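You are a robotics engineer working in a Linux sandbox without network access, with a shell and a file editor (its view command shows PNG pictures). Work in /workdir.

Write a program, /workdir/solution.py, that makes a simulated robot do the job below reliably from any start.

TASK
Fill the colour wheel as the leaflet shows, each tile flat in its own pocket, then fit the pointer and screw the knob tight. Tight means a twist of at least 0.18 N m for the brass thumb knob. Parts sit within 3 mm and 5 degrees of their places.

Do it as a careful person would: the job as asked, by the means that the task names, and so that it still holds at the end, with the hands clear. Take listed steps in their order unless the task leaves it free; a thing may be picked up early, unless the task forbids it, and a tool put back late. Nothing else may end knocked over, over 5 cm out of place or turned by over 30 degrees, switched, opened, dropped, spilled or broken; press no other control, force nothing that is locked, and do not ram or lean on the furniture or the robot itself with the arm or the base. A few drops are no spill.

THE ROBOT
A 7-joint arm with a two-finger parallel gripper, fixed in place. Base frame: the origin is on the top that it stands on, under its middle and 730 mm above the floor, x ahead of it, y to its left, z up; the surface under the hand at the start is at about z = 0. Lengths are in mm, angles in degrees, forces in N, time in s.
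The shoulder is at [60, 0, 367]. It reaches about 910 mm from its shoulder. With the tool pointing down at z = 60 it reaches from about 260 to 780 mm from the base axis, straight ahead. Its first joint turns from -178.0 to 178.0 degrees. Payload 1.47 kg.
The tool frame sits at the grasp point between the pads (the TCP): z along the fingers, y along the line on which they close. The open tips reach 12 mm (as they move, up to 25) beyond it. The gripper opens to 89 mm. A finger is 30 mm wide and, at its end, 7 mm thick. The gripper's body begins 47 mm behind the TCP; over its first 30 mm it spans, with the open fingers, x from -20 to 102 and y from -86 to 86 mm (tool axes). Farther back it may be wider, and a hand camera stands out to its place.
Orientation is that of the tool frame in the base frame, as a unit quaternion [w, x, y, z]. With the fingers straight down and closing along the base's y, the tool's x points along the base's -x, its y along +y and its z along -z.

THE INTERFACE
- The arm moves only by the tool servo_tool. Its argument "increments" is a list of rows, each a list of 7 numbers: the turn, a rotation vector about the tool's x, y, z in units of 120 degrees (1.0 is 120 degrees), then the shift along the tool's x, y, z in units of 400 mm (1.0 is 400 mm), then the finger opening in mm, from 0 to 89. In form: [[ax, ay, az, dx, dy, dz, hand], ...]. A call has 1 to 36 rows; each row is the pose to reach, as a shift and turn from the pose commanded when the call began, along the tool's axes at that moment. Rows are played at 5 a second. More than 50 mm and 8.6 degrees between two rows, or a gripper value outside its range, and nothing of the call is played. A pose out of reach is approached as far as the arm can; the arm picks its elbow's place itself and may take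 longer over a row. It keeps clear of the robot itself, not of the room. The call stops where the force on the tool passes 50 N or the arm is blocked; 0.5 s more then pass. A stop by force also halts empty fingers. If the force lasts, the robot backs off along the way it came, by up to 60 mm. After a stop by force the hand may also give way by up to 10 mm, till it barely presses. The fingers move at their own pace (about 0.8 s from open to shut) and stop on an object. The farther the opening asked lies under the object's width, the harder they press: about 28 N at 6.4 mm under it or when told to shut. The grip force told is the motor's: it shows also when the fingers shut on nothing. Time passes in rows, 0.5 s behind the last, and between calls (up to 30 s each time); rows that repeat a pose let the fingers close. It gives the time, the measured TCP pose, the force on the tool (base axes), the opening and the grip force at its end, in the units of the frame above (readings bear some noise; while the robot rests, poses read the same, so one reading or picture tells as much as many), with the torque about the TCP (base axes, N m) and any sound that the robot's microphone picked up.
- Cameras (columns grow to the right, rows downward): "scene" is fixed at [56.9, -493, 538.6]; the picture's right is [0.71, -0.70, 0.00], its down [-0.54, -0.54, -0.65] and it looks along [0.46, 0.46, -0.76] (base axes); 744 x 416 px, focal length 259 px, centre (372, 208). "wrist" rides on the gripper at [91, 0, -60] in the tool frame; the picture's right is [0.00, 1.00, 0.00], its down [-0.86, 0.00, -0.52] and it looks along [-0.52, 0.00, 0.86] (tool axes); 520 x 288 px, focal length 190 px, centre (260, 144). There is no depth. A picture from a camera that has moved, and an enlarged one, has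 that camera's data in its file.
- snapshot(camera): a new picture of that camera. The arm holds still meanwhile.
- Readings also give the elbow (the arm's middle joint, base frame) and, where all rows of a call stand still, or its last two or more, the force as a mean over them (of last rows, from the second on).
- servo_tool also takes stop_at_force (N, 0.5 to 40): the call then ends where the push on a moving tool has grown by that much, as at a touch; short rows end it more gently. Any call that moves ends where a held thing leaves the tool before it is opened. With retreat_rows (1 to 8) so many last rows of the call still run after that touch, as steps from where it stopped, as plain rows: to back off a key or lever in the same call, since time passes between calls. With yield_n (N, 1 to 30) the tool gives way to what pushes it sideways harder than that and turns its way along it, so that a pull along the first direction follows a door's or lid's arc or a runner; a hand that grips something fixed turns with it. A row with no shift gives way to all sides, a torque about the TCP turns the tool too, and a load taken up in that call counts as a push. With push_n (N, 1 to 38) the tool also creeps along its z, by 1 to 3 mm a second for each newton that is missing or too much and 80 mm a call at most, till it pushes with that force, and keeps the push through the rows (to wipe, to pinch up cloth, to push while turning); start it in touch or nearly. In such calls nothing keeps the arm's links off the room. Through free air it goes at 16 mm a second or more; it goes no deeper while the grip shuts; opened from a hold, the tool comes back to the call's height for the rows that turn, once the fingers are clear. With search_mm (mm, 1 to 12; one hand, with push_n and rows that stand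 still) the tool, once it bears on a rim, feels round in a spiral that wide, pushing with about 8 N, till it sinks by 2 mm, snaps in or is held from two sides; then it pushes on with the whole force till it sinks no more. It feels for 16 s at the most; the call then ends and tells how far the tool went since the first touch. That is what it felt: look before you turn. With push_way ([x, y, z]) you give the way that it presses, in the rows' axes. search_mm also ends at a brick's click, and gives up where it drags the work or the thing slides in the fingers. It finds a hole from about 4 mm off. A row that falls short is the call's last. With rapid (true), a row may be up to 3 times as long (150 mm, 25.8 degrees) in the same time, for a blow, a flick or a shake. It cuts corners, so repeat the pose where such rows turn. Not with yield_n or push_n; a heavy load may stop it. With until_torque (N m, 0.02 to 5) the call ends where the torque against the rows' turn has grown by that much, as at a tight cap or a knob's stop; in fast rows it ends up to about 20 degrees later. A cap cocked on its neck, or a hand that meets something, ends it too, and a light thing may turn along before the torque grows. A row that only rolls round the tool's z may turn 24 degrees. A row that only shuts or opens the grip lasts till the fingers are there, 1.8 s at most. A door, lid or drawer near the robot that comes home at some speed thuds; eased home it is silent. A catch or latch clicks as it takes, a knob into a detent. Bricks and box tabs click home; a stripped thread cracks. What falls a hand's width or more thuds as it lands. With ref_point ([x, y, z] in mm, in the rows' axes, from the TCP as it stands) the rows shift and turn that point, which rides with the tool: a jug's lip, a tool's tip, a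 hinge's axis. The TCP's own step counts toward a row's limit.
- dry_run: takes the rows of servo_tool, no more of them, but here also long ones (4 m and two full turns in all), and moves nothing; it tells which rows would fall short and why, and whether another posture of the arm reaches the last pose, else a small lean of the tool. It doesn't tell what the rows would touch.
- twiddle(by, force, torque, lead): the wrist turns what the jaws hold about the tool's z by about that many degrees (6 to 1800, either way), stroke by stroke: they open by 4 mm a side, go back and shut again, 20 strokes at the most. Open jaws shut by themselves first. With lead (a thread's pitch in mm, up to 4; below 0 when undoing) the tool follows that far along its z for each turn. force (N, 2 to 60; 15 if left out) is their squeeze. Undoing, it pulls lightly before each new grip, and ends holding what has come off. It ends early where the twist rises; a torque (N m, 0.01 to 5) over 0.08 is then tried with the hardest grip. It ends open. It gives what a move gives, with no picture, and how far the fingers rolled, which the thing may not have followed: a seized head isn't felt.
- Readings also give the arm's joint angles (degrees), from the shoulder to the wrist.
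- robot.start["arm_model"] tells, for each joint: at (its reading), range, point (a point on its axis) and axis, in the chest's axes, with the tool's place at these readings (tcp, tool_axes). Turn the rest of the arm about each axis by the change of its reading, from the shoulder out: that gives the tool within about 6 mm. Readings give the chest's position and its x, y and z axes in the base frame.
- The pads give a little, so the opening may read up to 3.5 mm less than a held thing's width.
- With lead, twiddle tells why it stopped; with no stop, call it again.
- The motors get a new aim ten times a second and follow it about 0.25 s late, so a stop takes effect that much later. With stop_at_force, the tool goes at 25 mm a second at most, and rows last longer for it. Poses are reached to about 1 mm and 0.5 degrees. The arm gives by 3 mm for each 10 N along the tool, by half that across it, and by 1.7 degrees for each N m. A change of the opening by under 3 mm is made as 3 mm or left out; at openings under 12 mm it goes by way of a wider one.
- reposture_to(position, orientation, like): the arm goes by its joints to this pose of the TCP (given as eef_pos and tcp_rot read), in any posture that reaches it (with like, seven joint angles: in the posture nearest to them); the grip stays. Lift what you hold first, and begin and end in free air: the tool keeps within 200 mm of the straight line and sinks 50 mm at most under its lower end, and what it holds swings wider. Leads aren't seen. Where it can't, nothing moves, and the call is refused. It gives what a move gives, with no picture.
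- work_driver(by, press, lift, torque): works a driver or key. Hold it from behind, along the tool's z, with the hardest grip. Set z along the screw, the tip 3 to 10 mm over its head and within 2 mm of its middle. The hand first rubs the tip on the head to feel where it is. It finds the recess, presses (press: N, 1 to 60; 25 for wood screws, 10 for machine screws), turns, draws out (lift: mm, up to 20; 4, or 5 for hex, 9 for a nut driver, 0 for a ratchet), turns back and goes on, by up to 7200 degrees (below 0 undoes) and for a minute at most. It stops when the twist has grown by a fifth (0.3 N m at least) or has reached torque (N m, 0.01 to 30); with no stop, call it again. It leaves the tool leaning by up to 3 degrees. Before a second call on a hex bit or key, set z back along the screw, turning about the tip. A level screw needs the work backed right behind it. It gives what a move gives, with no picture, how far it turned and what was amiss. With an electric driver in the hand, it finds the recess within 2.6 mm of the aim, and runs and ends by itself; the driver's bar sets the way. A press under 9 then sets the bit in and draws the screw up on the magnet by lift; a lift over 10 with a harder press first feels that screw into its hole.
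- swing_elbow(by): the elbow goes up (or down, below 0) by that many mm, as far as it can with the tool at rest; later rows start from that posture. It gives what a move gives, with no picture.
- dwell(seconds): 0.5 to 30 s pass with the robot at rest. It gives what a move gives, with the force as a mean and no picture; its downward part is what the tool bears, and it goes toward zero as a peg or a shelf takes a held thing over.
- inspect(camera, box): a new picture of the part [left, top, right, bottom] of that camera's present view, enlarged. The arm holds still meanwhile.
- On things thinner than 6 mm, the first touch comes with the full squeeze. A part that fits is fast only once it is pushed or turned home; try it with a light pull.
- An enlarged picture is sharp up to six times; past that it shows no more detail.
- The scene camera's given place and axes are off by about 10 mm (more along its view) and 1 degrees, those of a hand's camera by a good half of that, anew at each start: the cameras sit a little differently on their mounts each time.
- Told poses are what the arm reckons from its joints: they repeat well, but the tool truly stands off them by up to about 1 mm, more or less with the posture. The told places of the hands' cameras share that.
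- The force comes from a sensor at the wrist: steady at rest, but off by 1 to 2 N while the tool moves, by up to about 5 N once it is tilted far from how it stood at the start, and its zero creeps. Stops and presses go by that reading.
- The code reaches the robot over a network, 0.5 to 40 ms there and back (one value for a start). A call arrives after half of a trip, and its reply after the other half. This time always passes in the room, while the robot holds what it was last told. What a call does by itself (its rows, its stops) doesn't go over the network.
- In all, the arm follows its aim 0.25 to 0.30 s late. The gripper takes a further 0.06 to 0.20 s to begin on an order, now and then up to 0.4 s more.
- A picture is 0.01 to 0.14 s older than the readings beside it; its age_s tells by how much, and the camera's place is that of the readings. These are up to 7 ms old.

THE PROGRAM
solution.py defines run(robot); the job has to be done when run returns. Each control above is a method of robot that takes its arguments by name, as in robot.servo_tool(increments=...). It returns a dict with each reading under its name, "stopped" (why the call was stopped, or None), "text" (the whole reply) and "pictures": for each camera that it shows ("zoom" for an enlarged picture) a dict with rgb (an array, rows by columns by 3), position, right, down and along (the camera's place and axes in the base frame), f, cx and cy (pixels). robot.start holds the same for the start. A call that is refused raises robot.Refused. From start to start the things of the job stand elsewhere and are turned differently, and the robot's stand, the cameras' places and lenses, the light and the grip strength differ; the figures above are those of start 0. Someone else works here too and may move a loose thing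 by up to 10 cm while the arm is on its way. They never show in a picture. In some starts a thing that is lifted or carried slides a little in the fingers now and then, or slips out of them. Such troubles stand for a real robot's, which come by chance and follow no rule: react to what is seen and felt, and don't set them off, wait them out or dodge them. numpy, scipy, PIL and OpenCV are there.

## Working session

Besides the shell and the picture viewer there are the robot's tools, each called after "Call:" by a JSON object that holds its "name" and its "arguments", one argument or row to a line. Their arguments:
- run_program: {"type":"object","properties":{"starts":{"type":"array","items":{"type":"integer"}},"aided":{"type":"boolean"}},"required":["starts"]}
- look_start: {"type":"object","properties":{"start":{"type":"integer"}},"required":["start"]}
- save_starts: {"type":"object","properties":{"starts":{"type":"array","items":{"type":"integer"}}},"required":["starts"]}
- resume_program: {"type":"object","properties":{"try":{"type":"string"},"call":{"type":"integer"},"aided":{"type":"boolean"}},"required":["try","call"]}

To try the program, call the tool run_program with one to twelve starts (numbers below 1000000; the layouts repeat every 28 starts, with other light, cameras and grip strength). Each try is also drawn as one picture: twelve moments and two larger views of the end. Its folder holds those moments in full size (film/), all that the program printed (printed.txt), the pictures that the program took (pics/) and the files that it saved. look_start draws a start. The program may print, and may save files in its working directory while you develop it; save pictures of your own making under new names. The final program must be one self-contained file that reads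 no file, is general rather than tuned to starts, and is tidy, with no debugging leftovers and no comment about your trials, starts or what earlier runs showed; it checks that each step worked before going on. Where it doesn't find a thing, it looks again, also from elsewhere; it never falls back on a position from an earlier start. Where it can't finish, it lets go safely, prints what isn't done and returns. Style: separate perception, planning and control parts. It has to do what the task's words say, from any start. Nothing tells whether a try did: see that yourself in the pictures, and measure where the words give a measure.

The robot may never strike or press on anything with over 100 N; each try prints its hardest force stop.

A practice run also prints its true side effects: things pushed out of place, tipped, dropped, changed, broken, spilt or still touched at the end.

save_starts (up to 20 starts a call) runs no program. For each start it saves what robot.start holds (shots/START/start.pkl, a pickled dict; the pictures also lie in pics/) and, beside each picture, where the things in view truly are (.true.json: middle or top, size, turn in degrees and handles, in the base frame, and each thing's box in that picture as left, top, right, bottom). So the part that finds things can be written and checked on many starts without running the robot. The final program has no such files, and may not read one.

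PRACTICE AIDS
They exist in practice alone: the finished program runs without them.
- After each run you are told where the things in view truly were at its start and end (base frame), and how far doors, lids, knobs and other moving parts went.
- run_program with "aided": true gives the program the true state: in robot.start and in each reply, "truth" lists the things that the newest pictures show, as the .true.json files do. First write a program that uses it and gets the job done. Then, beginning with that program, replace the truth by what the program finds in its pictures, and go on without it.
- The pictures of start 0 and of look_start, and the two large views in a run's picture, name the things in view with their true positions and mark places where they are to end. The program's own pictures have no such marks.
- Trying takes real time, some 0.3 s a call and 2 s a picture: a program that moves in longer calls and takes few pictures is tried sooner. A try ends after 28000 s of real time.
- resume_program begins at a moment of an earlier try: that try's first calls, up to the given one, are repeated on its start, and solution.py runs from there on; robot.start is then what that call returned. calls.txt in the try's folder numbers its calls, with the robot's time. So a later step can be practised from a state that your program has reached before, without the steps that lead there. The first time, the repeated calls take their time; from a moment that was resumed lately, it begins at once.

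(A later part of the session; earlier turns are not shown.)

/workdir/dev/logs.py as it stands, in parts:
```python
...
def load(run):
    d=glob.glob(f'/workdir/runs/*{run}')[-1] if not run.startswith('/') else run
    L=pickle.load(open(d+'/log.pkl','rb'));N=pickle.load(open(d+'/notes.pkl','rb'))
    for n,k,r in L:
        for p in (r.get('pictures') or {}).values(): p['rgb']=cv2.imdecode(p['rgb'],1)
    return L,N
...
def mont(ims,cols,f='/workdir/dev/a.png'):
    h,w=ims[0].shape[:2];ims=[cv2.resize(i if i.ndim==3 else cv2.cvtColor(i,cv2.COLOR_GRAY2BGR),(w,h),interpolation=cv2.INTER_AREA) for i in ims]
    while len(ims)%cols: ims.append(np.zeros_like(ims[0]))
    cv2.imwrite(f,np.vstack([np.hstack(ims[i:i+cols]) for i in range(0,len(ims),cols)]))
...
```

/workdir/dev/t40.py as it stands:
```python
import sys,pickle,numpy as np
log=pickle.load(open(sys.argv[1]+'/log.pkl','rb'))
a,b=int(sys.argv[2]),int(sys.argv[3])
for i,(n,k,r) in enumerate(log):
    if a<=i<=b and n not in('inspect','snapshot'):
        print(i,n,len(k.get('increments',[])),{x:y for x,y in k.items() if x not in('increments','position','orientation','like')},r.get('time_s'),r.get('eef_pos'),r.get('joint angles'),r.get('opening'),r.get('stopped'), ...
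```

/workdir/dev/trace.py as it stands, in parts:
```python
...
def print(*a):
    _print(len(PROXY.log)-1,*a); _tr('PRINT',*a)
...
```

```bash
cd /workdir; for s in 28 31; do echo == $s; awk '/FITTED orange tint/{p=1} p' runs/022_start$s/trace.txt | grep -v -e ' seated' -e ' wheel \[' | cut -c1-150 | head -45; done; python dev/t40.py runs/022_start28 555 575 | cut -c1-220
```

```text
== 28
496 t942 FITTED orange tint
516 t945 review unfitted ['pointer', 'knob']
521 t956 measure pointer 2 [693.38  77.76  19.89] yaw 45.39 tilt 1.96 0.78
523 t960 measure pointer 3 [692.97  77.39  19.48] yaw 45.39 tilt 1.07 0.83
525 t964 measure pointer 4 [693.12  77.36  19.23] yaw 45.56 tilt 1.14 0.75
525 t964  grip pointer pitch 0.00 [  7. 638.  46.  39.  -0.  -0.] [ -9. 351.  91. -30.  -0.   0.]
527 t966  pre [-0.21  0.02  0.17  0.08  0.24  0.19] 0.79
531 t975  held 1 [ 0.05 -0.33  0.    0.   -0.1  -0.1 ] 0.93
534 t977  held 1 [-0.04 -0.03  0.02  0.   -0.02  0.  ] 0.94
536 t986  touch pointer [ 0.33 -0.26  0.25  0.01  0.06 -0.15] 23.90
540 t991  let go
541 t991 FITTED pointer
549 t1011 measure knob 4 [ 364.33 -256.62   12.11] yaw 4.42 tilt 1.23 0.96
549 t1011  grip knob pitch 0.00 [-40. 398.  41.  35.  -0.  -0.] [ -9. 351. 106.   5.  -0.  -0.]
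551 t1024  untwist [-33.7 -13.7  -1.8 136.   -0.5  57.5  90.5]
553 t1029  pre [-0.77 -0.68 -0.5  -0.03 -0.07  3.2 ] 0.97
557 t1037  held 1 [-0.43 -0.21 -0.04 -0.03 -0.15  0.33] 0.85
562 t1044  weigh -0.36 [406.9 -57.1 124. ]
563 t1044  held 1 [-0.14 -0.01  0.12  0.14  0.75 -0.22] 0.95
565 t1048  touch knob [ 0.32 -0.08  5.75 -0.02  0.17  0.33] 27.90
569 t1058  weigh 0.36 [405.4 -57.  110.1]
570 t1059 PRINT setback: a move ended early: fell short
576 t1072  held 1 [-0.37  0.1   0.1   0.07  0.4  -0.39] 0.81
584 t1084 PRINT setback: the wheel is not in sight
586 t1089  held 1 [1.91 0.09 0.05 0.05 0.3  0.5 ] 0.88
594 t1101 PRINT setback: the wheel is not in sight
596 t1106  held 1 [ 1.48 -0.6  -0.07 -0.04 -0.22 -0.04] 0.89
604 t1119  held 1 [ 0.2  -0.17 -0.12 -0.07 -0.42 -2.12] 0.81
612 t1129 PRINT setback: the wheel is not in sight
614 t1133  held 1 [-0.38 -0.22 -0.09 -0.04 -0.29  1.04] 0.67
622 t1144  held 1 [ 0.13  0.04 -0.08 -0.04 -0.27 -0.09] 0.84
630 t1156 PRINT setback: the wheel is not in sight
632 t1159  held 1 [-0.18  0.03 -0.04 -0.01 -0.04  1.91] 0.75
642 t1175  held 1 [ 0.04 -0.05 -0.07 -0.04 -0.23 -0.05] 0.81
651 t1188  held 1 [ 2.06 -0.2  -0.14 -0.09 -0.43  1.55] 0.52
653 t1192  untwist [ 13.8 -13.5   2.9 135.9   0.7  57.5  89.6]
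661 t1202 PRINT setback: the wheel does not stay in place
661 t1202 PRINT setback: no clear way to [266.  11. 132.]
661 t1202 PRINT setback: no clear way to [266.  11. 132.]
661 t1202 PRINT giving up: too many setbacks
662 t1222 PRINT setback: a move ended early: stopped in row 20: the force on the tool passed its limit at 50 N (the readings are from after the stop);
665 t1226 PRINT setback: a move ended early: stopped in row 7: the force on the tool passed its limit at 50 N (the readings are from after the stop); 
668 t1231 PRINT setback: a move ended early: stopped in row 7: the force on the tool passed its limit at 50 N (the readings are from after the stop); 
671 t1235 PRINT setback: a move ended early: fell short
674 t1240 PRINT setback: a move ended early: fell short
== 31
501 t978 FITTED orange tint
521 t980 review unfitted ['pointer', 'knob']
525 t990 measure pointer 2 [435.06 545.3   18.88] yaw 89.78 tilt 1.44 0.78
528 t995 measure pointer 3 [434.99 545.12  18.66] yaw 89.80 tilt 0.44 0.82
530 t998 measure pointer 4 [434.95 545.14  18.7 ] yaw 89.77 tilt 0.28 0.85
530 t998  grip pointer pitch 0.00 [ 55. 662.  45.  34.  -0.  -0.] [ 45. 336.  91.  48.  -0.  -0.]
532 t1002  pre [-0.53  0.26  0.19 -0.01  0.23  0.22] 0.79
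536 t1011  held 1 [ 0.9   0.4   0.05  0.   -0.01 -0.06] 0.89
539 t1013  held 1 [ 0.49  0.03  0.06 -0.    0.23  0.01] 0.90
541 t1017  touch pointer [ 0.13 -0.08 23.28  0.06  0.11  0.3 ] 24.10
543 t1037  search 25.70
547 t1041  let go
548 t1041 FITTED pointer
552 t1050  untwist [-40.4 -13.4   0.7 135.6   0.2  57.8 -51.6]
558 t1062 measure knob 4 [ 357.83 -194.06    1.88] yaw -1.92 tilt 16.36 0.86
558 t1062  grip knob pitch 0.00 [-34. 361.  29. -68.  13.  10.] STAGE
560 t1069  pre [-0.01  0.01 -0.09  0.12  0.05  0.94] 0.99
569 t1088  let go
580 t1108 measure knob 4 [ 408.59 -144.74   11.52] yaw -8.96 tilt 0.92 0.91
580 t1108  grip knob pitch 0.00 [-23. 378.  40.   4.  -0.  -0.] [ 44. 336. 106.  -6.  -0.   0.]
582 t1115  pre [-0.51  0.24 -0.27 -0.02  0.02 -0.91] 0.99
587 t1125  held 1 [-1.    0.6  -0.07 -0.04 -0.23 -1.41] 0.76
592 t1132  weigh -0.78 [301.5 236.1 124.6]
593 t1132  held 1 [-0.16 -0.05  0.05  0.04  0.26 -0.35] 0.72
595 t1136  touch knob [-0.27  0.4   9.91 -0.19  0.    0.42] 27.70
597 t1152  search 9.40
598 t1153 PRINT setback: the knob does not take the thread
600 t1159  untwist [ 43.8 -13.3   0.5 135.6   0.   57.9 -90. ]
607 t1173  let go
617 t1188 measure knob 4 [393.1  376.86  11.56] yaw 3.81 tilt 1.94 0.97
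617 t1188  grip knob pitch 0.00 [ 49. 503.  40.  -5.  -0.   0.] [ 44. 337. 106.  -1.  -0.   0.]
619 t1195  pre [-0.24 -0.26 -0.41  0.04 -0.02 -8.41] 1.00
623 t1202  held 1 [-0.93 -0.3  -0.06  0.14 -0.17  0.21] 0.73
628 t1209  weigh -0.66 [294.9 228.4 124.2]
629 t1209  held 1 [-0.28 -0.06  0.1  -0.31  0.37 -0.2 ] 0.73
631 t1212  touch knob [ 0.28 -0.34 10.97 -0.05  0.14  0.15] 27.70
633 t1224  search 6.50
637 t1234  weigh 0.16 [283.8 221.7 109.4]
638 t1235 PRINT setback: the knob does not take the thread
641 t1243 PRINT setback: a move ended early: fell short
644 t1248 PRINT setback: a move ended early: fell short
647 t1252 PRINT setback: a move ended early: fell short
650 t1257 PRINT setback: a move ended early: fell short
653 t1261 PRINT setback: a move ended early: fell short
656 t1266 PRINT setback: a move ended early: fell short
555 servo_tool 3 {} 1033.8 [364.5, -257.1, 40.4] [-36.3, 26.3, -2.8, 142.0, 6.5, 11.8, -42.7] 27.9 None 
556 servo_tool 12 {} 1037.0 [406.0, -56.9, 131.6] [-15.2, 1.9, 5.8, 153.7, -0.1, 24.4, -5.2] 27.9 None 
558 servo_tool 2 {} 1038.1 [406.8, -57.2, 132.2] [-15.3, 1.9, 5.7, 153.5, -0.1, 24.5, -4.8] 27.9 None 
559 servo_tool 2 {'stop_at_force': 4.0} 1039.1 [407.0, -57.4, 123.9] [-15.2, 3.7, 5.6, 153.5, -0.6, 22.9, -4.5] 27.9 None 
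560 servo_tool 9 {} 1041.4 [407.0, -57.1, 124.0] [-23.1, 3.8, 13.4, 153.4, -2.1, 23.1, -158.8] 27.9 None 
561 servo_tool 3 {} 1042.6 [406.9, -57.1, 123.9] [-23.1, 3.8, 13.3, 153.4, -2.1, 23.1, -158.7] 27.9 None 
562 dwell 0 {'seconds': 0.5} 1043.6 [406.9, -57.1, 124.0] [-23.1, 3.8, 13.3, 153.4, -2.1, 23.1, -158.7] 27.9 None 
564 servo_tool 2 {} 1044.7 [406.2, -56.5, 121.8] [-23.2, 4.3, 13.4, 153.2, -1.8, 23.2, -159.5] 27.9 None 
565 servo_tool 22 {'stop_at_force': 3.0} 1048.2 [405.5, -56.7, 111.2] [-23.0, 6.4, 12.9, 153.2, -3.4, 21.1, -158.4] 27.9 stopped in row 15: the force on the tool changed by as much as was asked; the commanded pose now li
566 servo_tool 28 {'push_n': 5} 1054.3 [405.4, -57.0, 110.0] [14.1, 7.1, -22.1, 153.1, 8.4, 21.1, 153.4] 27.6 None 
567 servo_tool 3 {} 1055.5 [405.4, -57.0, 110.1] [14.0, 7.1, -22.0, 153.1, 8.3, 21.1, 153.2] 27.6 None 
568 servo_tool 10 {'stop_at_force': 4.0} 1056.8 [405.4, -57.0, 110.1] [14.0, 7.1, -22.0, 153.1, 8.3, 21.1, 153.1] 27.6 stopped in row 4: the force on the tool changed by as much as was asked; the commanded pose now lies 
569 dwell 0 {'seconds': 0.5} 1057.8 [405.4, -57.0, 110.1] [14.0, 7.1, -22.0, 153.1, 8.3, 21.1, 153.1] 27.6 None 
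570 servo_tool 2 {} 1058.7 [404.8, -56.7, 118.5] [14.5, 5.1, -22.9, 153.2, 5.9, 22.8, 154.8] 27.6 None 
571 servo_tool 3 {} 1059.9 [405.4, -56.5, 119.0] [14.5, 5.1, -22.9, 153.2, 5.9, 22.8, 154.9] 27.6 None 
572 servo_tool 1 {} 1060.8 [404.9, -57.2, 138.1] [14.6, 0.8, -24.0, 153.2, 1.4, 26.7, 158.1] 27.6 None 
573 servo_tool 21 {} 1065.9 [405.9, -56.8, 134.7] [11.2, 1.6, -20.3, 153.2, 1.3, 25.9, 2.7] 27.6 None 
574 servo_tool 21 {} 1070.7 [406.4, -56.5, 131.3] [6.6, 2.2, -15.6, 153.3, 1.4, 24.9, -153.6] 27.6 None 
575 servo_tool 4 {} 1072.0 [406.6, -56.3, 131.4] [6.4, 2.3, -15.3, 153.2, 1.3, 25.1, -161.0] 27.6 None 
```

```bash
cd /workdir; cat > dev/t43.py <<'E'
import sys,pickle,numpy as np,re
log=pickle.load(open(sys.argv[1]+'/log.pkl','rb'))
for rng in sys.argv[2:]:
  a,b=map(int,rng.split('-'))
  for i,(n,k,r) in enumerate(log):
    if a<=i<=b and n not in('inspect','snapshot') and 'text' in r:
        extra=[l for l in r['text'].split('\n') if not re.match('(time_s|eef_pos|tcp_rot|wrist_|opening|grasp_f|joint|elbow|chest|mean force)',l)]
        print(i,n[:7],len(k.get('increments',[])),{x:y for x,y in k.items() if x not in('increments','position','orientation','like')} or '',r['time_s'],r['eef_pos'],'J7',r['joint angles'][6],'F',r.get('mean force',r['wrist_force']),r['opening'],' '.join(extra)[:230])
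E
python dev/t43.py runs/022_start28 565-573; python dev/t43.py runs/022_start31 541-546 595-598 631-640; for s in 36 48; do echo == $s; awk '/FITTED orange tint/{p=1} p' runs/022_start$s/trace.txt | grep -v -e ' seated' -e ' wheel \[' | cut -c1-130 | head -42; done
```

```text
565 servo_t 22 {'stop_at_force': 3.0} 1048.2 [405.5, -56.7, 111.2] J7 -158.4 F [1.4, 0.1, -2.9] 27.9 stopped in row 15: the force on the tool changed by as much as was asked; the commanded pose now lies on the row's line, as far along as the tool got
566 servo_t 28 {'push_n': 5} 1054.3 [405.4, -57.0, 110.0] J7 153.4 F [-0.7, 0.6, 4.5] 27.6 
567 servo_t 3  1055.5 [405.4, -57.0, 110.1] J7 153.2 F [0.8, 0.36, 0.86] 27.6 
568 servo_t 10 {'stop_at_force': 4.0} 1056.8 [405.4, -57.0, 110.1] J7 153.1 F [0.8, 0.1, 0.0] 27.6 stopped in row 4: the force on the tool changed by as much as was asked; the commanded pose now lies on the row's line, as far along as the tool got
569 dwell 0 {'seconds': 0.5} 1057.8 [405.4, -57.0, 110.1] J7 153.1 F [0.71, 0.2, 0.36] 27.6 
570 servo_t 2  1058.7 [404.8, -56.7, 118.5] J7 154.8 F [0.7, 0.0, -12.2] 27.6 
571 servo_t 3  1059.9 [405.4, -56.5, 119.0] J7 154.9 F [0.75, 0.13, -12.23] 27.6 
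572 servo_t 1  1060.8 [404.9, -57.2, 138.1] J7 158.1 F [0.8, 0.3, -12.5] 27.6 
573 servo_t 21  1065.9 [405.9, -56.8, 134.7] J7 2.7 F [1.1, 0.0, -12.3] 27.6 
541 servo_t 36 {'stop_at_force': 3.0} 1016.6 [297.0, 236.2, 114.6] J7 -51.2 F [0.1, 1.0, 0.1] 24.1 stopped in row 10: the force on the tool changed by as much as was asked; the commanded pose now lies on the row's line, as far along as the tool got
542 servo_t 3 {'push_n': 8.0, 'search_mm': 4.0} 1035.8 [300.6, 234.9, 88.5] J7 -55.8 F [-0.13, -0.01, 7.01] 24.1 the tool went since the first touch: [3.5, -1.8, -2.1]
543 servo_t 3  1036.9 [299.9, 233.6, 88.9] J7 -55.6 F [-0.62, 4.26, 1.01] 24.1 
544 servo_t 3  1038.7 [299.9, 233.7, 88.8] J7 -55.6 F [0.23, -0.07, 0.0] 34.6 
545 servo_t 3  1039.8 [300.3, 231.7, 88.6] J7 -54.6 F [0.24, -0.32, -0.16] 34.6 
546 servo_t 1  1040.5 [299.4, 230.3, 110.8] J7 -51.4 F [0.5, -0.3, 0.0] 34.6 
595 servo_t 22 {'stop_at_force': 3.0} 1135.7 [299.9, 234.9, 115.5] J7 -152.9 F [1.2, -0.2, -1.6] 27.7 stopped in row 11: the force on the tool changed by as much as was asked; the commanded pose now lies on the row's line, as far along as the tool got
596 servo_t 3 {'push_n': 8.0, 'search_mm': 5.0} 1151.1 [295.9, 229.8, 103.9] J7 -145.9 F [-0.7, -1.1, 7.16] 27.7 the tool went since the first touch: [-3.7, -5.3, -6.7] stopped in row 3: it sank and bears again, or is held from two sides; the commanded pose is now the measured one
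597 servo_t 3  1152.2 [296.4, 230.4, 106.1] J7 -146.7 F [-0.78, -1.72, -2.71] 27.7 
598 servo_t 2  1153.1 [296.9, 230.2, 122.7] J7 -154.8 F [-0.1, -0.4, -0.9] 27.7 
631 servo_t 22 {'stop_at_force': 3.0} 1212.2 [292.2, 228.2, 116.7] J7 -159.0 F [0.4, 0.3, -0.8] 27.7 stopped in row 8: the force on the tool changed by as much as was asked; the commanded pose now lies on the row's line, as far along as the tool got
632 servo_t 3 {'push_n': 8.0, 'search_mm': 5.0} 1223.0 [284.4, 222.4, 110.2] J7 -157.7 F [0.27, -0.6, 6.84] 27.7 the tool went since the first touch: [-8.3, -5.5, -0.5]
633 servo_t 3  1224.1 [284.4, 222.4, 110.2] J7 -158.1 F [-0.74, 2.03, 2.82] 27.7 
634 servo_t 28 {'push_n': 5} 1230.2 [284.3, 222.4, 109.5] J7 160.8 F [-2.1, 1.4, 6.3] 27.7 
635 servo_t 3  1231.3 [284.3, 222.4, 109.5] J7 160.8 F [-0.15, 3.14, 0.09] 27.7 
636 servo_t 11 {'stop_at_force': 4.0} 1232.9 [283.7, 221.7, 109.4] J7 160.9 F [0.3, 0.0, 0.7] 27.7 stopped in row 5: the force on the tool changed by as much as was asked; the commanded pose now lies on the row's line, as far along as the tool got
637 dwell 0 {'seconds': 0.5} 1233.9 [283.8, 221.7, 109.4] J7 160.8 F [0.13, -0.34, 0.16] 27.7 
638 servo_t 2  1234.8 [283.4, 220.7, 119.4] J7 160.7 F [0.2, 0.1, -12.8] 27.7 
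639 servo_t 3  1236.0 [284.0, 221.4, 119.6] J7 160.7 F [0.19, 0.08, -12.67] 27.7 
640 servo_t 1  1236.7 [284.1, 221.8, 138.3] J7 160.5 F [0.1, 0.1, -12.9] 27.7 
== 36
469 t886 FITTED orange tint
489 t889 review unfitted ['pointer', 'knob']
493 t898 measure pointer 2 [651.62  38.04  18.94] yaw 44.98 tilt 0.43 0.79
496 t904 measure pointer 3 [651.67  38.01  18.29] yaw 44.97 tilt 1.52 0.84
498 t908 measure pointer 4 [651.5   38.03  18.55] yaw 45.02 tilt 0.68 0.75
498 t908  grip pointer pitch 0.00 [  4. 593.  45.  41.  -0.  -0.] [-14. 303.  91.  56.  -0.  -0.]
500 t910  pre [-0.74 -0.25  0.28 -0.01  0.26  0.01] 0.82
504 t918  held 1 [ 0.2  -0.32  0.1  -0.01  0.4  -3.66] 0.85
507 t920  held 1 [ 0.39 -0.1   0.09 -0.02  0.24 -0.09] 0.92
510 t930  touch pointer [ 0.07 -0.24 -0.9   0.2   0.19 -0.17] 23.90
514 t935  let go
515 t935 FITTED pointer
519 t942  untwist [-76.6 -13.4   0.2 135.7   0.2  57.7 -50.4]
525 t954 measure knob 4 [ 187.39 -377.54   11.76] yaw 4.47 tilt 2.34 0.95
525 t954  grip knob pitch 0.00 [-71. 399.  40.  16.  -0.  -0.] [-14. 303. 106.  -4.  -0.   0.]
527 t960  pre [-0.34 -0.08 -0.33 -0.01  0.01  2.4 ] 0.99
532 t969  held 1 [-1.14  0.85 -0.11 -0.42 -0.25 -2.09] 0.87
537 t976  weigh -0.56 [355.7 -72.5 123.4]
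538 t976  held 1 [ 0.15 -0.19  0.02  0.21  0.13 -0.6 ] 0.48
538 t976 PRINT setback: it is unclear how the knob sits in the fingers
545 t992  let go
556 t1012 measure knob 4 [515.29  -5.63  11.91] yaw 6.36 tilt 1.75 0.89
556 t1012  grip knob pitch 0.00 [ -1. 456.  41.  -3.  -0.   0.] [-14. 303. 106.   1.  -0.  -0.]
558 t1021  untwist [ -3.5 -13.7  -0.7 135.9  -0.3  57.6  71.7]
560 t1024  pre [-0.48 -0.19 -0.41 -0.01 -0.02  1.68] 0.95
564 t1032  held 1 [-1.29 -0.15 -0.09 -0.07 -0.39  0.11] 0.93
569 t1038  weigh -0.60 [354.8 -72.5 124.1]
570 t1038  held 1 [ 0.51 -0.1  -0.    0.03  0.15  0.19] 0.44
570 t1038 PRINT setback: it is unclear how the knob sits in the fingers
577 t1054  let go
588 t1071 measure knob 4 [516.31 -91.49  12.17] yaw -11.33 tilt 1.57 0.96
588 t1071  grip knob pitch 0.00 [-11. 466.  41.   0.  -0.  -0.] [-14. 302. 106.  11.  -0.  -0.]
590 t1082  untwist [-13.6 -13.6  -1.4 135.9  -0.3  57.6 -89.7]
592 t1086  pre [-0.57 -0.4  -0.39  0.01 -0.02 -3.16] 0.96
596 t1093  held 1 [-0.91 -0.1  -0.09  0.   -0.37 -0.21] 0.89
601 t1099  weigh -0.66 [354.2 -72.6 123.5]
602 t1099  held 1 [ 0.21 -0.21  0.04 -0.    0.21 -0.47] 0.38
602 t1099 PRINT setback: it is unclear how the knob sits in the fingers
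609 t1115  let go
620 t1133 measure knob 4 [515.07  -5.81  11.98] yaw -4.21 tilt 0.59 0.99
620 t1133  grip knob pitch 0.00 [ -1. 455.  41.  47.  -0.  -0.] [-14. 303. 106.  16.  -0.  -0.]
622 t1139  pre [ 0.11 -0.25 -0.25  0.02 -0.07  2.58] 1.00
== 48
518 t996 FITTED orange tint
538 t998 review unfitted ['pointer', 'knob']
543 t1008 measure pointer 2 [435.21 -53.13  20.6 ] yaw 89.94 tilt 1.76 0.68
545 t1011 measure pointer 3 [435.31 -54.39  19.55] yaw 90.00 tilt 0.43 0.70
547 t1016 measure pointer 4 [435.24 -54.5   19.46] yaw 89.95 tilt 0.94 0.66
547 t1016  grip pointer pitch 0.00 [ -8. 379.  46. -82.  -0.   0.] [-54. 425.  91. -36.  -0.   0.]
549 t1018  pre [-0.79  0.52  0.03  0.04 -0.07  0.18] 0.38
549 t1018 PRINT setback: the pointer is no longer where it was
555 t1026 measure pointer 2 [434.97 -54.78  18.74] yaw 89.93 tilt 0.38 0.60
557 t1030 measure pointer 3 [435.15 -54.95  19.06] yaw 89.99 tilt 0.68 0.66
559 t1033 measure pointer 4 [435.14 -54.88  19.19] yaw 90.00 tilt 0.30 0.64
559 t1033  grip pointer pitch 0.00 [ -8. 379.  45.  98.   0.  -0.] [-54. 425.  91. -36.  -0.   0.]
561 t1036  pre [-0.23  0.03  0.26 -0.08  0.26  0.08] 0.86
567 t1049  held 1 [ 0.28  0.01  0.11 -0.    0.75 -0.22] 0.84
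570 t1051  held 1 [ 0.04 -0.03  0.13 -0.    0.96  0.08] 0.94
572 t1060  touch pointer [ 0.    0.17  0.85 -0.09  0.07  0.14] 23.90
576 t1064  let go
577 t1064 FITTED pointer
586 t1082 measure knob 4 [ 423.75 -546.6    11.72] yaw -6.99 tilt 1.49 0.96
586 t1082  grip knob pitch 0.00 [-56. 657.  40.  -1.  -0.   0.] [-54. 425. 106.   4.  -0.  -0.]
588 t1089  pre [-0.8  -0.03 -0.29  0.04 -0.02 -5.91] 0.99
592 t1096  held 1 [-0.2   0.32 -0.08 -0.3  -0.26 -1.  ] 0.73
597 t1103  weigh -1.21 [ 309.9 -344.5  124. ]
598 t1103  held 1 [-0.14  0.08  0.06  0.24  0.21 -0.63] 1.00
600 t1108  touch knob [-0.43 -0.06  5.45  0.12  0.18  0.14] 27.60
604 t1118  weigh -0.34 [ 310.4 -343.9  109.9]
605 t1119 PRINT setback: the knob does not take the thread
607 t1123 PRINT REFUSED reposture_to it found no way there; nothing moved
607 t1123  untwist [  68.8   22.7 -126.9  134.8   20.5   61.2   73.2]
608 t1126 PRINT setback: a move ended early: stopped in row 13: the force on the tool passed its limit at 50 N (the readings are f
612 t1132 PRINT REFUSED reposture_to it found no way there; nothing moved
612 t1132  untwist [  49.    21.5 -129.6  135.    19.    60.5  -14. ]
613 t1134 PRINT setback: a move ended early: fell short
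617 t1140 PRINT REFUSED reposture_to it found no way there; nothing moved
617 t1140  untwist [  44.6   23.5 -126.4  134.9   21.5   61.3  -16.7]
618 t1142 PRINT setback: a move ended early: fell short
622 t1147 PRINT REFUSED reposture_to it found no way there; nothing moved
622 t1147  untwist [  40.5   25.9 -122.9  134.7   24.5   62.2  -18.7]
623 t1150 PRINT setback: a move ended early: fell short
627 t1156 PRINT REFUSED reposture_to it found no way there; nothing moved
627 t1156  untwist [  41.6   25.1 -123.8  134.6   23.5   62.   -18.4]
628 t1159 PRINT setback: a move ended early: fell short
```

```bash
cd /workdir; for s in 40 52; do echo == $s; awk '/FITTED blue green/{p=1} p' runs/022_start$s/trace.txt | grep -v -e ' seated' -e ' wheel \[' | cut -c1-130 | head -14; done; python dev/t43.py runs/022_start40 286-292;python dev/t43.py runs/022_start52 297-302; python dev/t43.py runs/022_start48 66-70 329-333;  python dev/t43.py runs/022_start34 558-562 668-672; cat > dev/t44.py <<'E'
from logs import *
ims=[]
for a in sys.argv[2:]:
    run,calls=a.split(':');L,N=load(run)
    for c in calls.split(','):
        i=int(c)
        while not L[i][2].get('pictures'): i-=1
        im=list(L[i][2]['pictures'].values())[0]['rgb'][...,::-1].copy(); im=(255*(im/255.)**0.8).astype('u1'); cv2.putText(im,f'{run[-2:]}:{i}',(5,20),0,0.7,(0,255,0),2); ims.append(im)
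mont(ims,int(sys.argv[1]))
E
cd dev; python t44.py 3 022_start40:297,299,301 022_start52:307,309,311
```

```text
== 40
281 t548 FITTED blue green
285 t555 measure blue violet 2 [263.11 640.52  12.91] yaw 2.86 tilt 2.58 0.89
285 t555  grip blue violet pitch 0.00 [ 72. 672.  49. -80.  -0.   0.] [ 62. 336.  70.  81.  -0.  -0.]
287 t561  pre [-0.31  0.51 -0.89 -0.07 -0.1   0.16] 0.97
290 t568 PRINT setback: a move ended early: stopped in row 7: the held thing left the tool; the commanded pose is now the measured
294 t572  let go
300 t580 measure blue violet 2 [306.25 648.74  28.11] yaw -158.20 tilt 33.13 0.89
300 t580  grip blue violet pitch 0.00 [ 70. 681.  58.  41. -25. -21.] [ 62. 336.  70.   1.  -0.  -0.]
302 t588  pre [-0.24  1.34 -0.07  0.34  0.04 -0.39] 0.99
304 t592 PRINT setback: the fingers shut to 0.0 mm on the blue violet
308 t597  let go
315 t607 measure blue violet 2 [306.15 647.76  29.14] yaw -157.80 tilt 34.54 0.83
317 t613 measure blue violet 3 [306.07 647.81  29.38] yaw -157.70 tilt 33.82 0.74
319 t616 measure blue violet 4 [305.82 647.94  29.37] yaw -157.94 tilt 33.63 0.70
== 52
291 t576 FITTED blue green
295 t583 measure blue violet 2 [264.02 639.66  12.4 ] yaw 3.81 tilt 0.76 0.96
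295 t583  grip blue violet pitch 0.00 [ 72. 671.  48. -79.  -0.   0.] [ 62. 333.  70.  82.  -0.  -0.]
297 t587  pre [-0.82  0.06 -0.09  0.06 -0.1   0.15] 1.00
300 t595 PRINT setback: a move ended early: stopped in row 11: the held thing left the tool; the commanded pose is now the measure
304 t599  let go
310 t608 measure blue violet 2 [279.12 600.66  28.72] yaw -144.61 tilt 33.12 0.97
310 t608  grip blue violet pitch 15.00 [ 71. 624.  62.  39. -31. -14.] [ 62. 335.  73.  -8.   2.  15.]
312 t611  pre [-0.17  0.72 -0.28  0.21  0.08  0.13] 0.96
314 t615 PRINT setback: the fingers shut to 0.0 mm on the blue violet
318 t620  let go
324 t629 measure blue violet 2 [279.3  600.82  29.37] yaw -144.28 tilt 33.75 0.88
324 t629  grip blue violet pitch 15.00 [ 71. 624.  63.  -8. -19. -11.] [ 61. 334.  73. -58.  13.   8.]
326 t635  pre [ 0.55  0.34 -0.04 -0.01 -0.2   0.19] 0.97
286 servo_t 21  561.1 [263.2, 640.8, 88.9] J7 81.0 F [0.5, -0.8, 0.7] 36.4 
288 servo_t 11 {'stop_at_force': 4.0} 564.0 [263.6, 641.5, 48.0] J7 81.0 F [0.6, -0.8, 0.7] 36.4 
289 servo_t 3  565.5 [262.6, 641.9, 48.2] J7 81.1 F [0.57, -0.72, 0.69] 13.7 
290 servo_t 29  567.6 [255.1, 583.2, 136.9] J7 56.8 F [0.5, -0.7, 0.2] 0.0 stopped in row 7: the held thing left the tool; the commanded pose is now the measured one
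291 servo_t 3  569.2 [255.2, 583.4, 137.0] J7 56.8 F [0.62, -0.7, 0.34] 24.8 
292 servo_t 3  570.4 [255.2, 583.4, 137.0] J7 56.8 F [0.63, -0.7, 0.35] 24.8 
298 servo_t 11 {'stop_at_force': 4.0} 590.1 [263.8, 639.5, 48.0] J7 74.0 F [-0.2, -0.5, 0.0] 36.0 
299 servo_t 3  591.6 [263.8, 639.6, 48.1] J7 74.0 F [-0.17, -0.53, 0.27] 13.5 
300 servo_t 29  594.8 [247.3, 525.1, 137.0] J7 24.7 F [-0.1, -0.3, 0.0] 0.0 stopped in row 11: the held thing left the tool; the commanded pose is now the measured one
301 servo_t 3  596.4 [247.4, 525.0, 136.9] J7 24.7 F [-0.2, -0.44, 0.03] 24.8 
302 servo_t 3  597.5 [247.4, 525.0, 136.9] J7 24.7 F [-0.21, -0.45, 0.03] 24.8 
66 servo_t 11 {'stop_at_force': 4.0} 138.9 [264.5, -150.3, 48.0] J7 -1.6 F [0.0, -0.2, -0.1] 35.2 
67 servo_t 3  140.5 [263.8, -149.4, 48.4] J7 -1.5 F [-0.06, -0.16, 0.02] 13.6 
68 servo_t 25  145.0 [273.1, -386.8, 137.7] J7 68.5 F [0.3, -0.4, -0.2] 0.0 stopped in row 20: the held thing left the tool; the commanded pose is now the measured one
69 servo_t 3  146.5 [273.1, -386.8, 137.7] J7 68.4 F [0.13, -0.22, -0.27] 24.8 
70 servo_t 3  147.7 [273.1, -386.8, 137.7] J7 68.4 F [0.14, -0.22, -0.28] 24.8 
329 servo_t 10 {'stop_at_force': 4.0} 621.6 [287.8, -761.2, 53.4] J7 4.2 F [-0.2, 0.2, -0.6] 36.3 
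330 servo_t 3  623.1 [287.4, -760.8, 52.9] J7 4.3 F [-0.28, 0.01, 0.04] 13.6 
331 servo_t 15  625.6 [283.5, -690.3, 141.0] J7 31.7 F [-0.5, 0.5, -0.5] 0.0 heard: thud stopped in row 6: the held thing left the tool; the commanded pose is now the measured one
332 servo_t 3  627.2 [283.0, -690.5, 141.0] J7 31.7 F [-0.26, 0.29, -0.55] 24.8 
333 servo_t 3  628.5 [283.0, -690.5, 141.0] J7 31.7 F [-0.25, 0.28, -0.56] 24.8 
558 servo_t 11 {'stop_at_force': 4.0} 1036.4 [477.7, 27.7, 40.3] J7 -64.2 F [0.4, 0.7, 0.7] 49.6 
559 servo_t 3  1038.0 [477.5, 27.8, 40.1] J7 -63.5 F [0.18, 0.77, 0.65] 27.6 
560 servo_t 13  1039.7 [453.5, 55.3, 129.8] J7 -54.8 F [-0.1, 0.8, 0.4] 0.0 stopped in row 4: the held thing left the tool; the commanded pose is now the measured one
561 servo_t 3  1041.2 [453.5, 55.2, 129.8] J7 -54.9 F [0.03, 0.76, 0.41] 24.8 
562 servo_t 3  1042.4 [453.5, 55.2, 129.7] J7 -54.9 F [0.04, 0.76, 0.37] 24.8 
668 servo_t 8  1238.4 [370.3, 321.3, 296.2] J7 -58.4 F [0.08, 0.63, -11.78] 26.0 
670 servo_t 9  1240.8 [395.2, 290.7, 156.2] J7 -22.2 F [0.2, 0.9, 0.4] 0.0 heard: thud stopped in row 6: the held thing left the tool; the commanded pose is now the measured one
671 servo_t 3  1243.2 [395.1, 290.7, 155.2] J7 -22.3 F [0.17, 0.85, 0.54] 24.8 
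672 servo_t 3  1244.4 [395.1, 290.6, 156.2] J7 -22.2 F [0.27, 0.77, 0.45] 24.8 
```

View /workdir/dev/a.png

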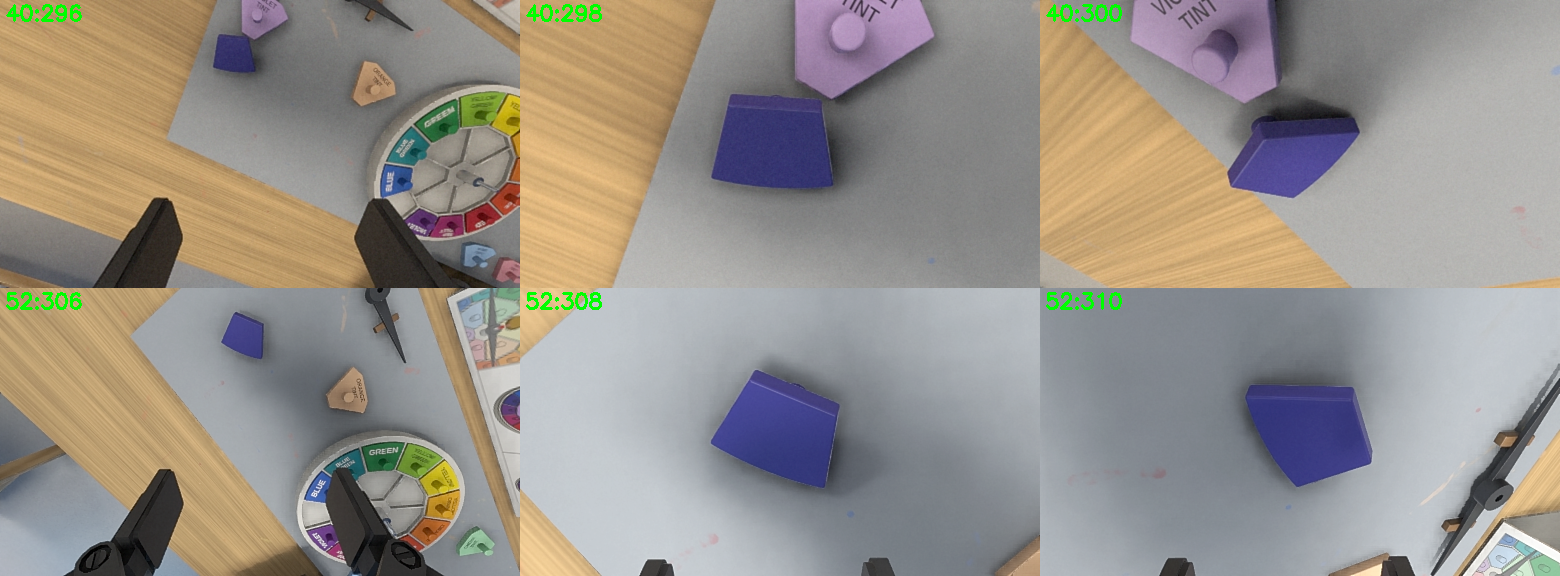

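```bash
cd /workdir; grep -v -e ' seated' -e ' wheel \[' runs/022_start48/trace.txt | cut -c1-130 | grep -B4 -A4 "left the tool"; python dev/t40.py runs/022_start48 596 608 | cut -c1-150; echo; awk '/FITTED pointer/{p=1} p' runs/022_start29/trace.txt | grep -v -e ' seated' -e ' wheel \[' | cut -c1-130 | head -12;  python dev/t40.py runs/022_start29 934 942 | cut -c1-150; echo; awk '/FITTED pointer/{p=1} p' runs/022_start34/trace.txt | grep -v -e ' seated' -e ' wheel \[' | cut -c1-130 | head -36; cd dev;  python t44.py 3 022_start36:532,538,602 022_start34:588,617 022_start31:593
```

```text
58 t123 FITTED blue
63 t131 measure red 2 [ 264.34 -149.87   12.78] yaw 1.57 tilt 1.43 0.91
63 t131  grip red pitch 0.00 [-36. 254.  49.   8.  -0.  -0.] [-65. 474.  70. -85.  -0.   0.]
65 t136  pre [-0.37  0.11 -0.49 -0.01 -0.11  0.23] 0.98
68 t145 PRINT setback: a move ended early: stopped in row 20: the held thing left the tool; the commanded pose is now the measured
72 t150  let go
78 t158 measure red 2 [ 269.69 -364.13   40.19] yaw -113.52 tilt 1.17 0.84
80 t160 measure red 3 [ 269.83 -364.18   40.51] yaw -113.36 tilt 0.47 0.86
80 t160  grip red pitch 0.00 [-60. 420.  77.  47.  -0.  -0.] [-65. 474.  70.  45.  -0.  -0.]
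--
322 t604 FITTED yellow green
326 t614 measure blue green 2 [ 289.09 -766.09   12.49] yaw -152.67 tilt 1.16 1.00
326 t614  grip blue green pitch 30.00 [-73. 794.  52.   1.   0. -30.] STAGE
328 t619  pre [-0.04 -0.27  0.   -0.11 -0.01  0.37] 1.00
331 t626 PRINT setback: a move ended early: stopped in row 6: the held thing left the tool; the commanded pose is now the measured
335 t630  let go
341 t641 measure blue green 2 [ 291.41 -758.11   11.99] yaw -154.79 tilt 2.15 0.87
341 t641  grip blue green pitch 30.00 [-73. 789.  52. 138. -20. -22.] [-45. 358.  74.  -5.   3.  30.]
344 t652  pre [ 0.94  0.37  0.3   0.27 -0.37 -0.28] 0.99
596 servo_tool 3 {} 1102.1 [309.9, -344.5, 124.0] [-53.3, 14.2, -0.7, 138.1, 0.2, 27.9, -150.6] 27.6 None 
597 dwell 0 {'seconds': 0.5} 1103.1 [309.9, -344.5, 124.0] [-53.3, 14.2, -0.7, 138.1, 0.1, 27.9, -150.6] 27.6 None 
599 servo_tool 2 {} 1104.2 [311.1, -343.7, 121.6] [-53.2, 14.4, -0.6, 138.6, -0.1, 26.8, -151.0] 27.6 None 
600 servo_tool 22 {'stop_at_force': 3.0} 1107.8 [310.4, -343.7, 111.1] [-53.3, 16.1, -0.6, 138.6, -0.1, 25.0, -151.0] 27.6 stopped in row 15: the forc
601 servo_tool 28 {'push_n': 5} 1114.0 [310.4, -343.9, 109.9] [5.3, 30.8, -56.0, 135.3, 47.2, 35.7, 135.3] 27.6 None 
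602 servo_tool 3 {} 1115.1 [310.4, -343.9, 109.9] [5.2, 30.8, -56.0, 135.3, 47.1, 35.6, 135.1] 27.6 None 
603 servo_tool 11 {'stop_at_force': 4.0} 1116.6 [310.4, -343.9, 109.9] [5.2, 30.8, -56.0, 135.3, 47.1, 35.6, 135.1] 27.6 stopped in row 5: the force o
604 dwell 0 {'seconds': 0.5} 1117.6 [310.4, -343.9, 109.9] [5.2, 30.8, -56.0, 135.3, 47.1, 35.6, 135.1] 27.6 None 
605 servo_tool 2 {} 1118.7 [309.4, -342.7, 121.7] [7.7, 29.1, -58.9, 135.9, 44.5, 36.7, 136.8] 27.6 None 
606 servo_tool 15 {} 1122.9 [290.1, -315.0, 299.5] [68.8, 22.7, -126.9, 134.8, 20.5, 61.2, 73.2] 27.6 None 
607 reposture_to 0 {} None None None None None it found no way there; nothing moved
608 servo_tool 13 {} 1126.3 [171.9, -473.3, 99.2] [64.9, -32.9, -142.3, 123.3, -36.3, 34.5, 27.1] 27.1 stopped in row 13: the force on the tool passed

580 t1041 FITTED pointer
590 t1060 measure knob 4 [ 492.84 -228.34    2.54] yaw -0.50 tilt 22.02 0.83
590 t1060  grip knob pitch 0.00 [-27. 499.  29.  37.  -9.  20.] STAGE
592 t1068  untwist [-23.  -13.5  -0.4 135.8  -0.2  57.6  90.3]
594 t1073  pre [-0.39 -0.33 -0.46  0.02 -0.1  -0.92] 0.89
603 t1089  let go
613 t1106 measure knob 4 [ 451.22 -224.5    11.97] yaw -4.36 tilt 1.01 0.98
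613 t1106  grip knob pitch 0.00 [-30. 451.  41. -14.  -0.   0.] STAGE
615 t1112  pre [-0.37  0.46 -0.31 -0.05  0.03  6.44] 1.00
624 t1128  let go
635 t1153  untwist [-28.1 -13.5   0.1 135.7   0.3  57.7 -73.3]
637 t1156 measure knob 4 [ 449.34 -225.09   11.69] yaw 0.82 tilt 3.10 0.95
935 servo_tool 28 {} 1770.9 [396.8, -208.8, 138.7] [28.5, 27.0, -31.5, 140.4, 110.9, -20.7, -161.7] 60.1 None 
936 servo_tool 5 {} 1772.4 [398.0, -208.1, 115.8] [28.4, 32.9, -28.8, 140.9, 102.1, -20.8, -156.1] 60.1 None 
938 servo_tool 10 {} 1778.2 [397.7, -207.8, 170.8] [-69.4, 39.8, 68.9, 137.4, 93.7, -63.1, -175.3] 60.1 None 
939 servo_tool 10 {} 1779.7 [398.9, -208.4, 169.4] [-74.9, 50.7, 75.6, 136.7, 89.1, -72.6, -175.6] 50.1 None 
940 servo_tool 6 {} 1780.6 [398.9, -208.4, 169.5] [-74.9, 50.7, 75.7, 136.7, 89.1, -72.6, -175.6] 50.1 None 
941 servo_tool 9 {} 1782.0 [398.9, -208.4, 169.5] [-74.9, 50.7, 75.6, 136.7, 89.1, -72.6, -175.6] 60.1 None 
942 servo_tool 6 {} 1783.0 [398.9, -208.4, 169.5] [-74.9, 50.7, 75.6, 136.7, 89.1, -72.6, -175.6] 60.1 None 

545 t1008 FITTED pointer
555 t1028 measure knob 4 [477.94  29.2   11.49] yaw -12.58 tilt 1.15 0.89
555 t1028  grip knob pitch 0.00 [  4. 419.  40.  63.  -0.  -0.] [ 46. 339. 106. -13.  -0.   0.]
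557 t1034  pre [-0.27 -1.19 -0.21  0.01 -0.01  1.96] 0.95
560 t1040 PRINT setback: a move ended early: stopped in row 4: the held thing left the tool; the commanded pose is now the measure
564 t1044  let go
575 t1064 measure knob 4 [463.57  31.38  11.5 ] yaw -2.90 tilt 1.11 0.95
575 t1064  grip knob pitch 0.00 [  4. 405.  40. -47.  -0.   0.] [ 46. 339. 106.   2.  -0.  -0.]
577 t1070  pre [-0.24  0.56 -0.26 -0.01  0.02 -1.24] 1.00
582 t1080  held 1 [-0.73  0.46 -0.04 -0.09 -0.1   1.47] 0.93
587 t1087  weigh 0.01 [294.8 244.9 123.4]
588 t1087  held 1 [ 0.28 -0.28 -0.    0.09  0.1   0.1 ] 0.45
588 t1087 PRINT setback: it is unclear how the knob sits in the fingers
595 t1103  let go
605 t1120 measure knob 4 [390.85 375.98  11.86] yaw -4.60 tilt 1.02 0.98
605 t1120  grip knob pitch 0.00 [ 49. 501.  40.  -3.  -0.   0.] [ 46. 339. 106.   2.  -0.  -0.]
607 t1126  pre [-0.11 -0.35 -0.26 -0.    0.01  3.52] 0.97
611 t1133  held 1 [-0.14 -0.34 -0.08  0.21 -0.18  3.15] 0.93
616 t1140  weigh -0.48 [294.9 244.1 124.1]
617 t1140  held 1 [ 0.08  0.19  0.02 -0.12  0.12 -0.55] 0.46
617 t1140 PRINT setback: it is unclear how the knob sits in the fingers
624 t1156  let go
634 t1174 measure knob 4 [390.43 375.1   11.59] yaw -0.85 tilt 0.91 0.94
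634 t1174  grip knob pitch 0.00 [ 49. 500.  40.  11.  -0.  -0.] [ 46. 339. 106.  12.  -0.  -0.]
636 t1181  pre [-0.4  -0.38 -0.3   0.01  0.04 -0.46] 0.95
640 t1188  held 1 [-0.24 -0.53  0.03 -0.02  0.01 -0.77] 0.90
645 t1195  weigh -0.45 [295.2 244.5 124.8]
646 t1195  held 1 [ 0.12  0.37  0.01 -0.1   0.06 -0.31] 0.42
648 t1199  touch knob [-0.56 -0.72  6.6  -0.    0.26 -0.07] 27.60
652 t1209  weigh 1.38 [294.7 243.4 109.9]
653 t1210 PRINT setback: a move ended early: fell short
659 t1223  held 1 [-0.14 -0.13  0.11 -0.38  0.22  0.55] 0.87
667 t1236  held 1 [-0.77 -1.36  0.03  0.   -0.    0.88] 0.43
670 t1241 PRINT setback: a move ended early: stopped in row 6: the held thing left the tool; the commanded pose is now the measure
674 t1246  let go
706 t1296 PRINT setback: the knob is not in sight
```

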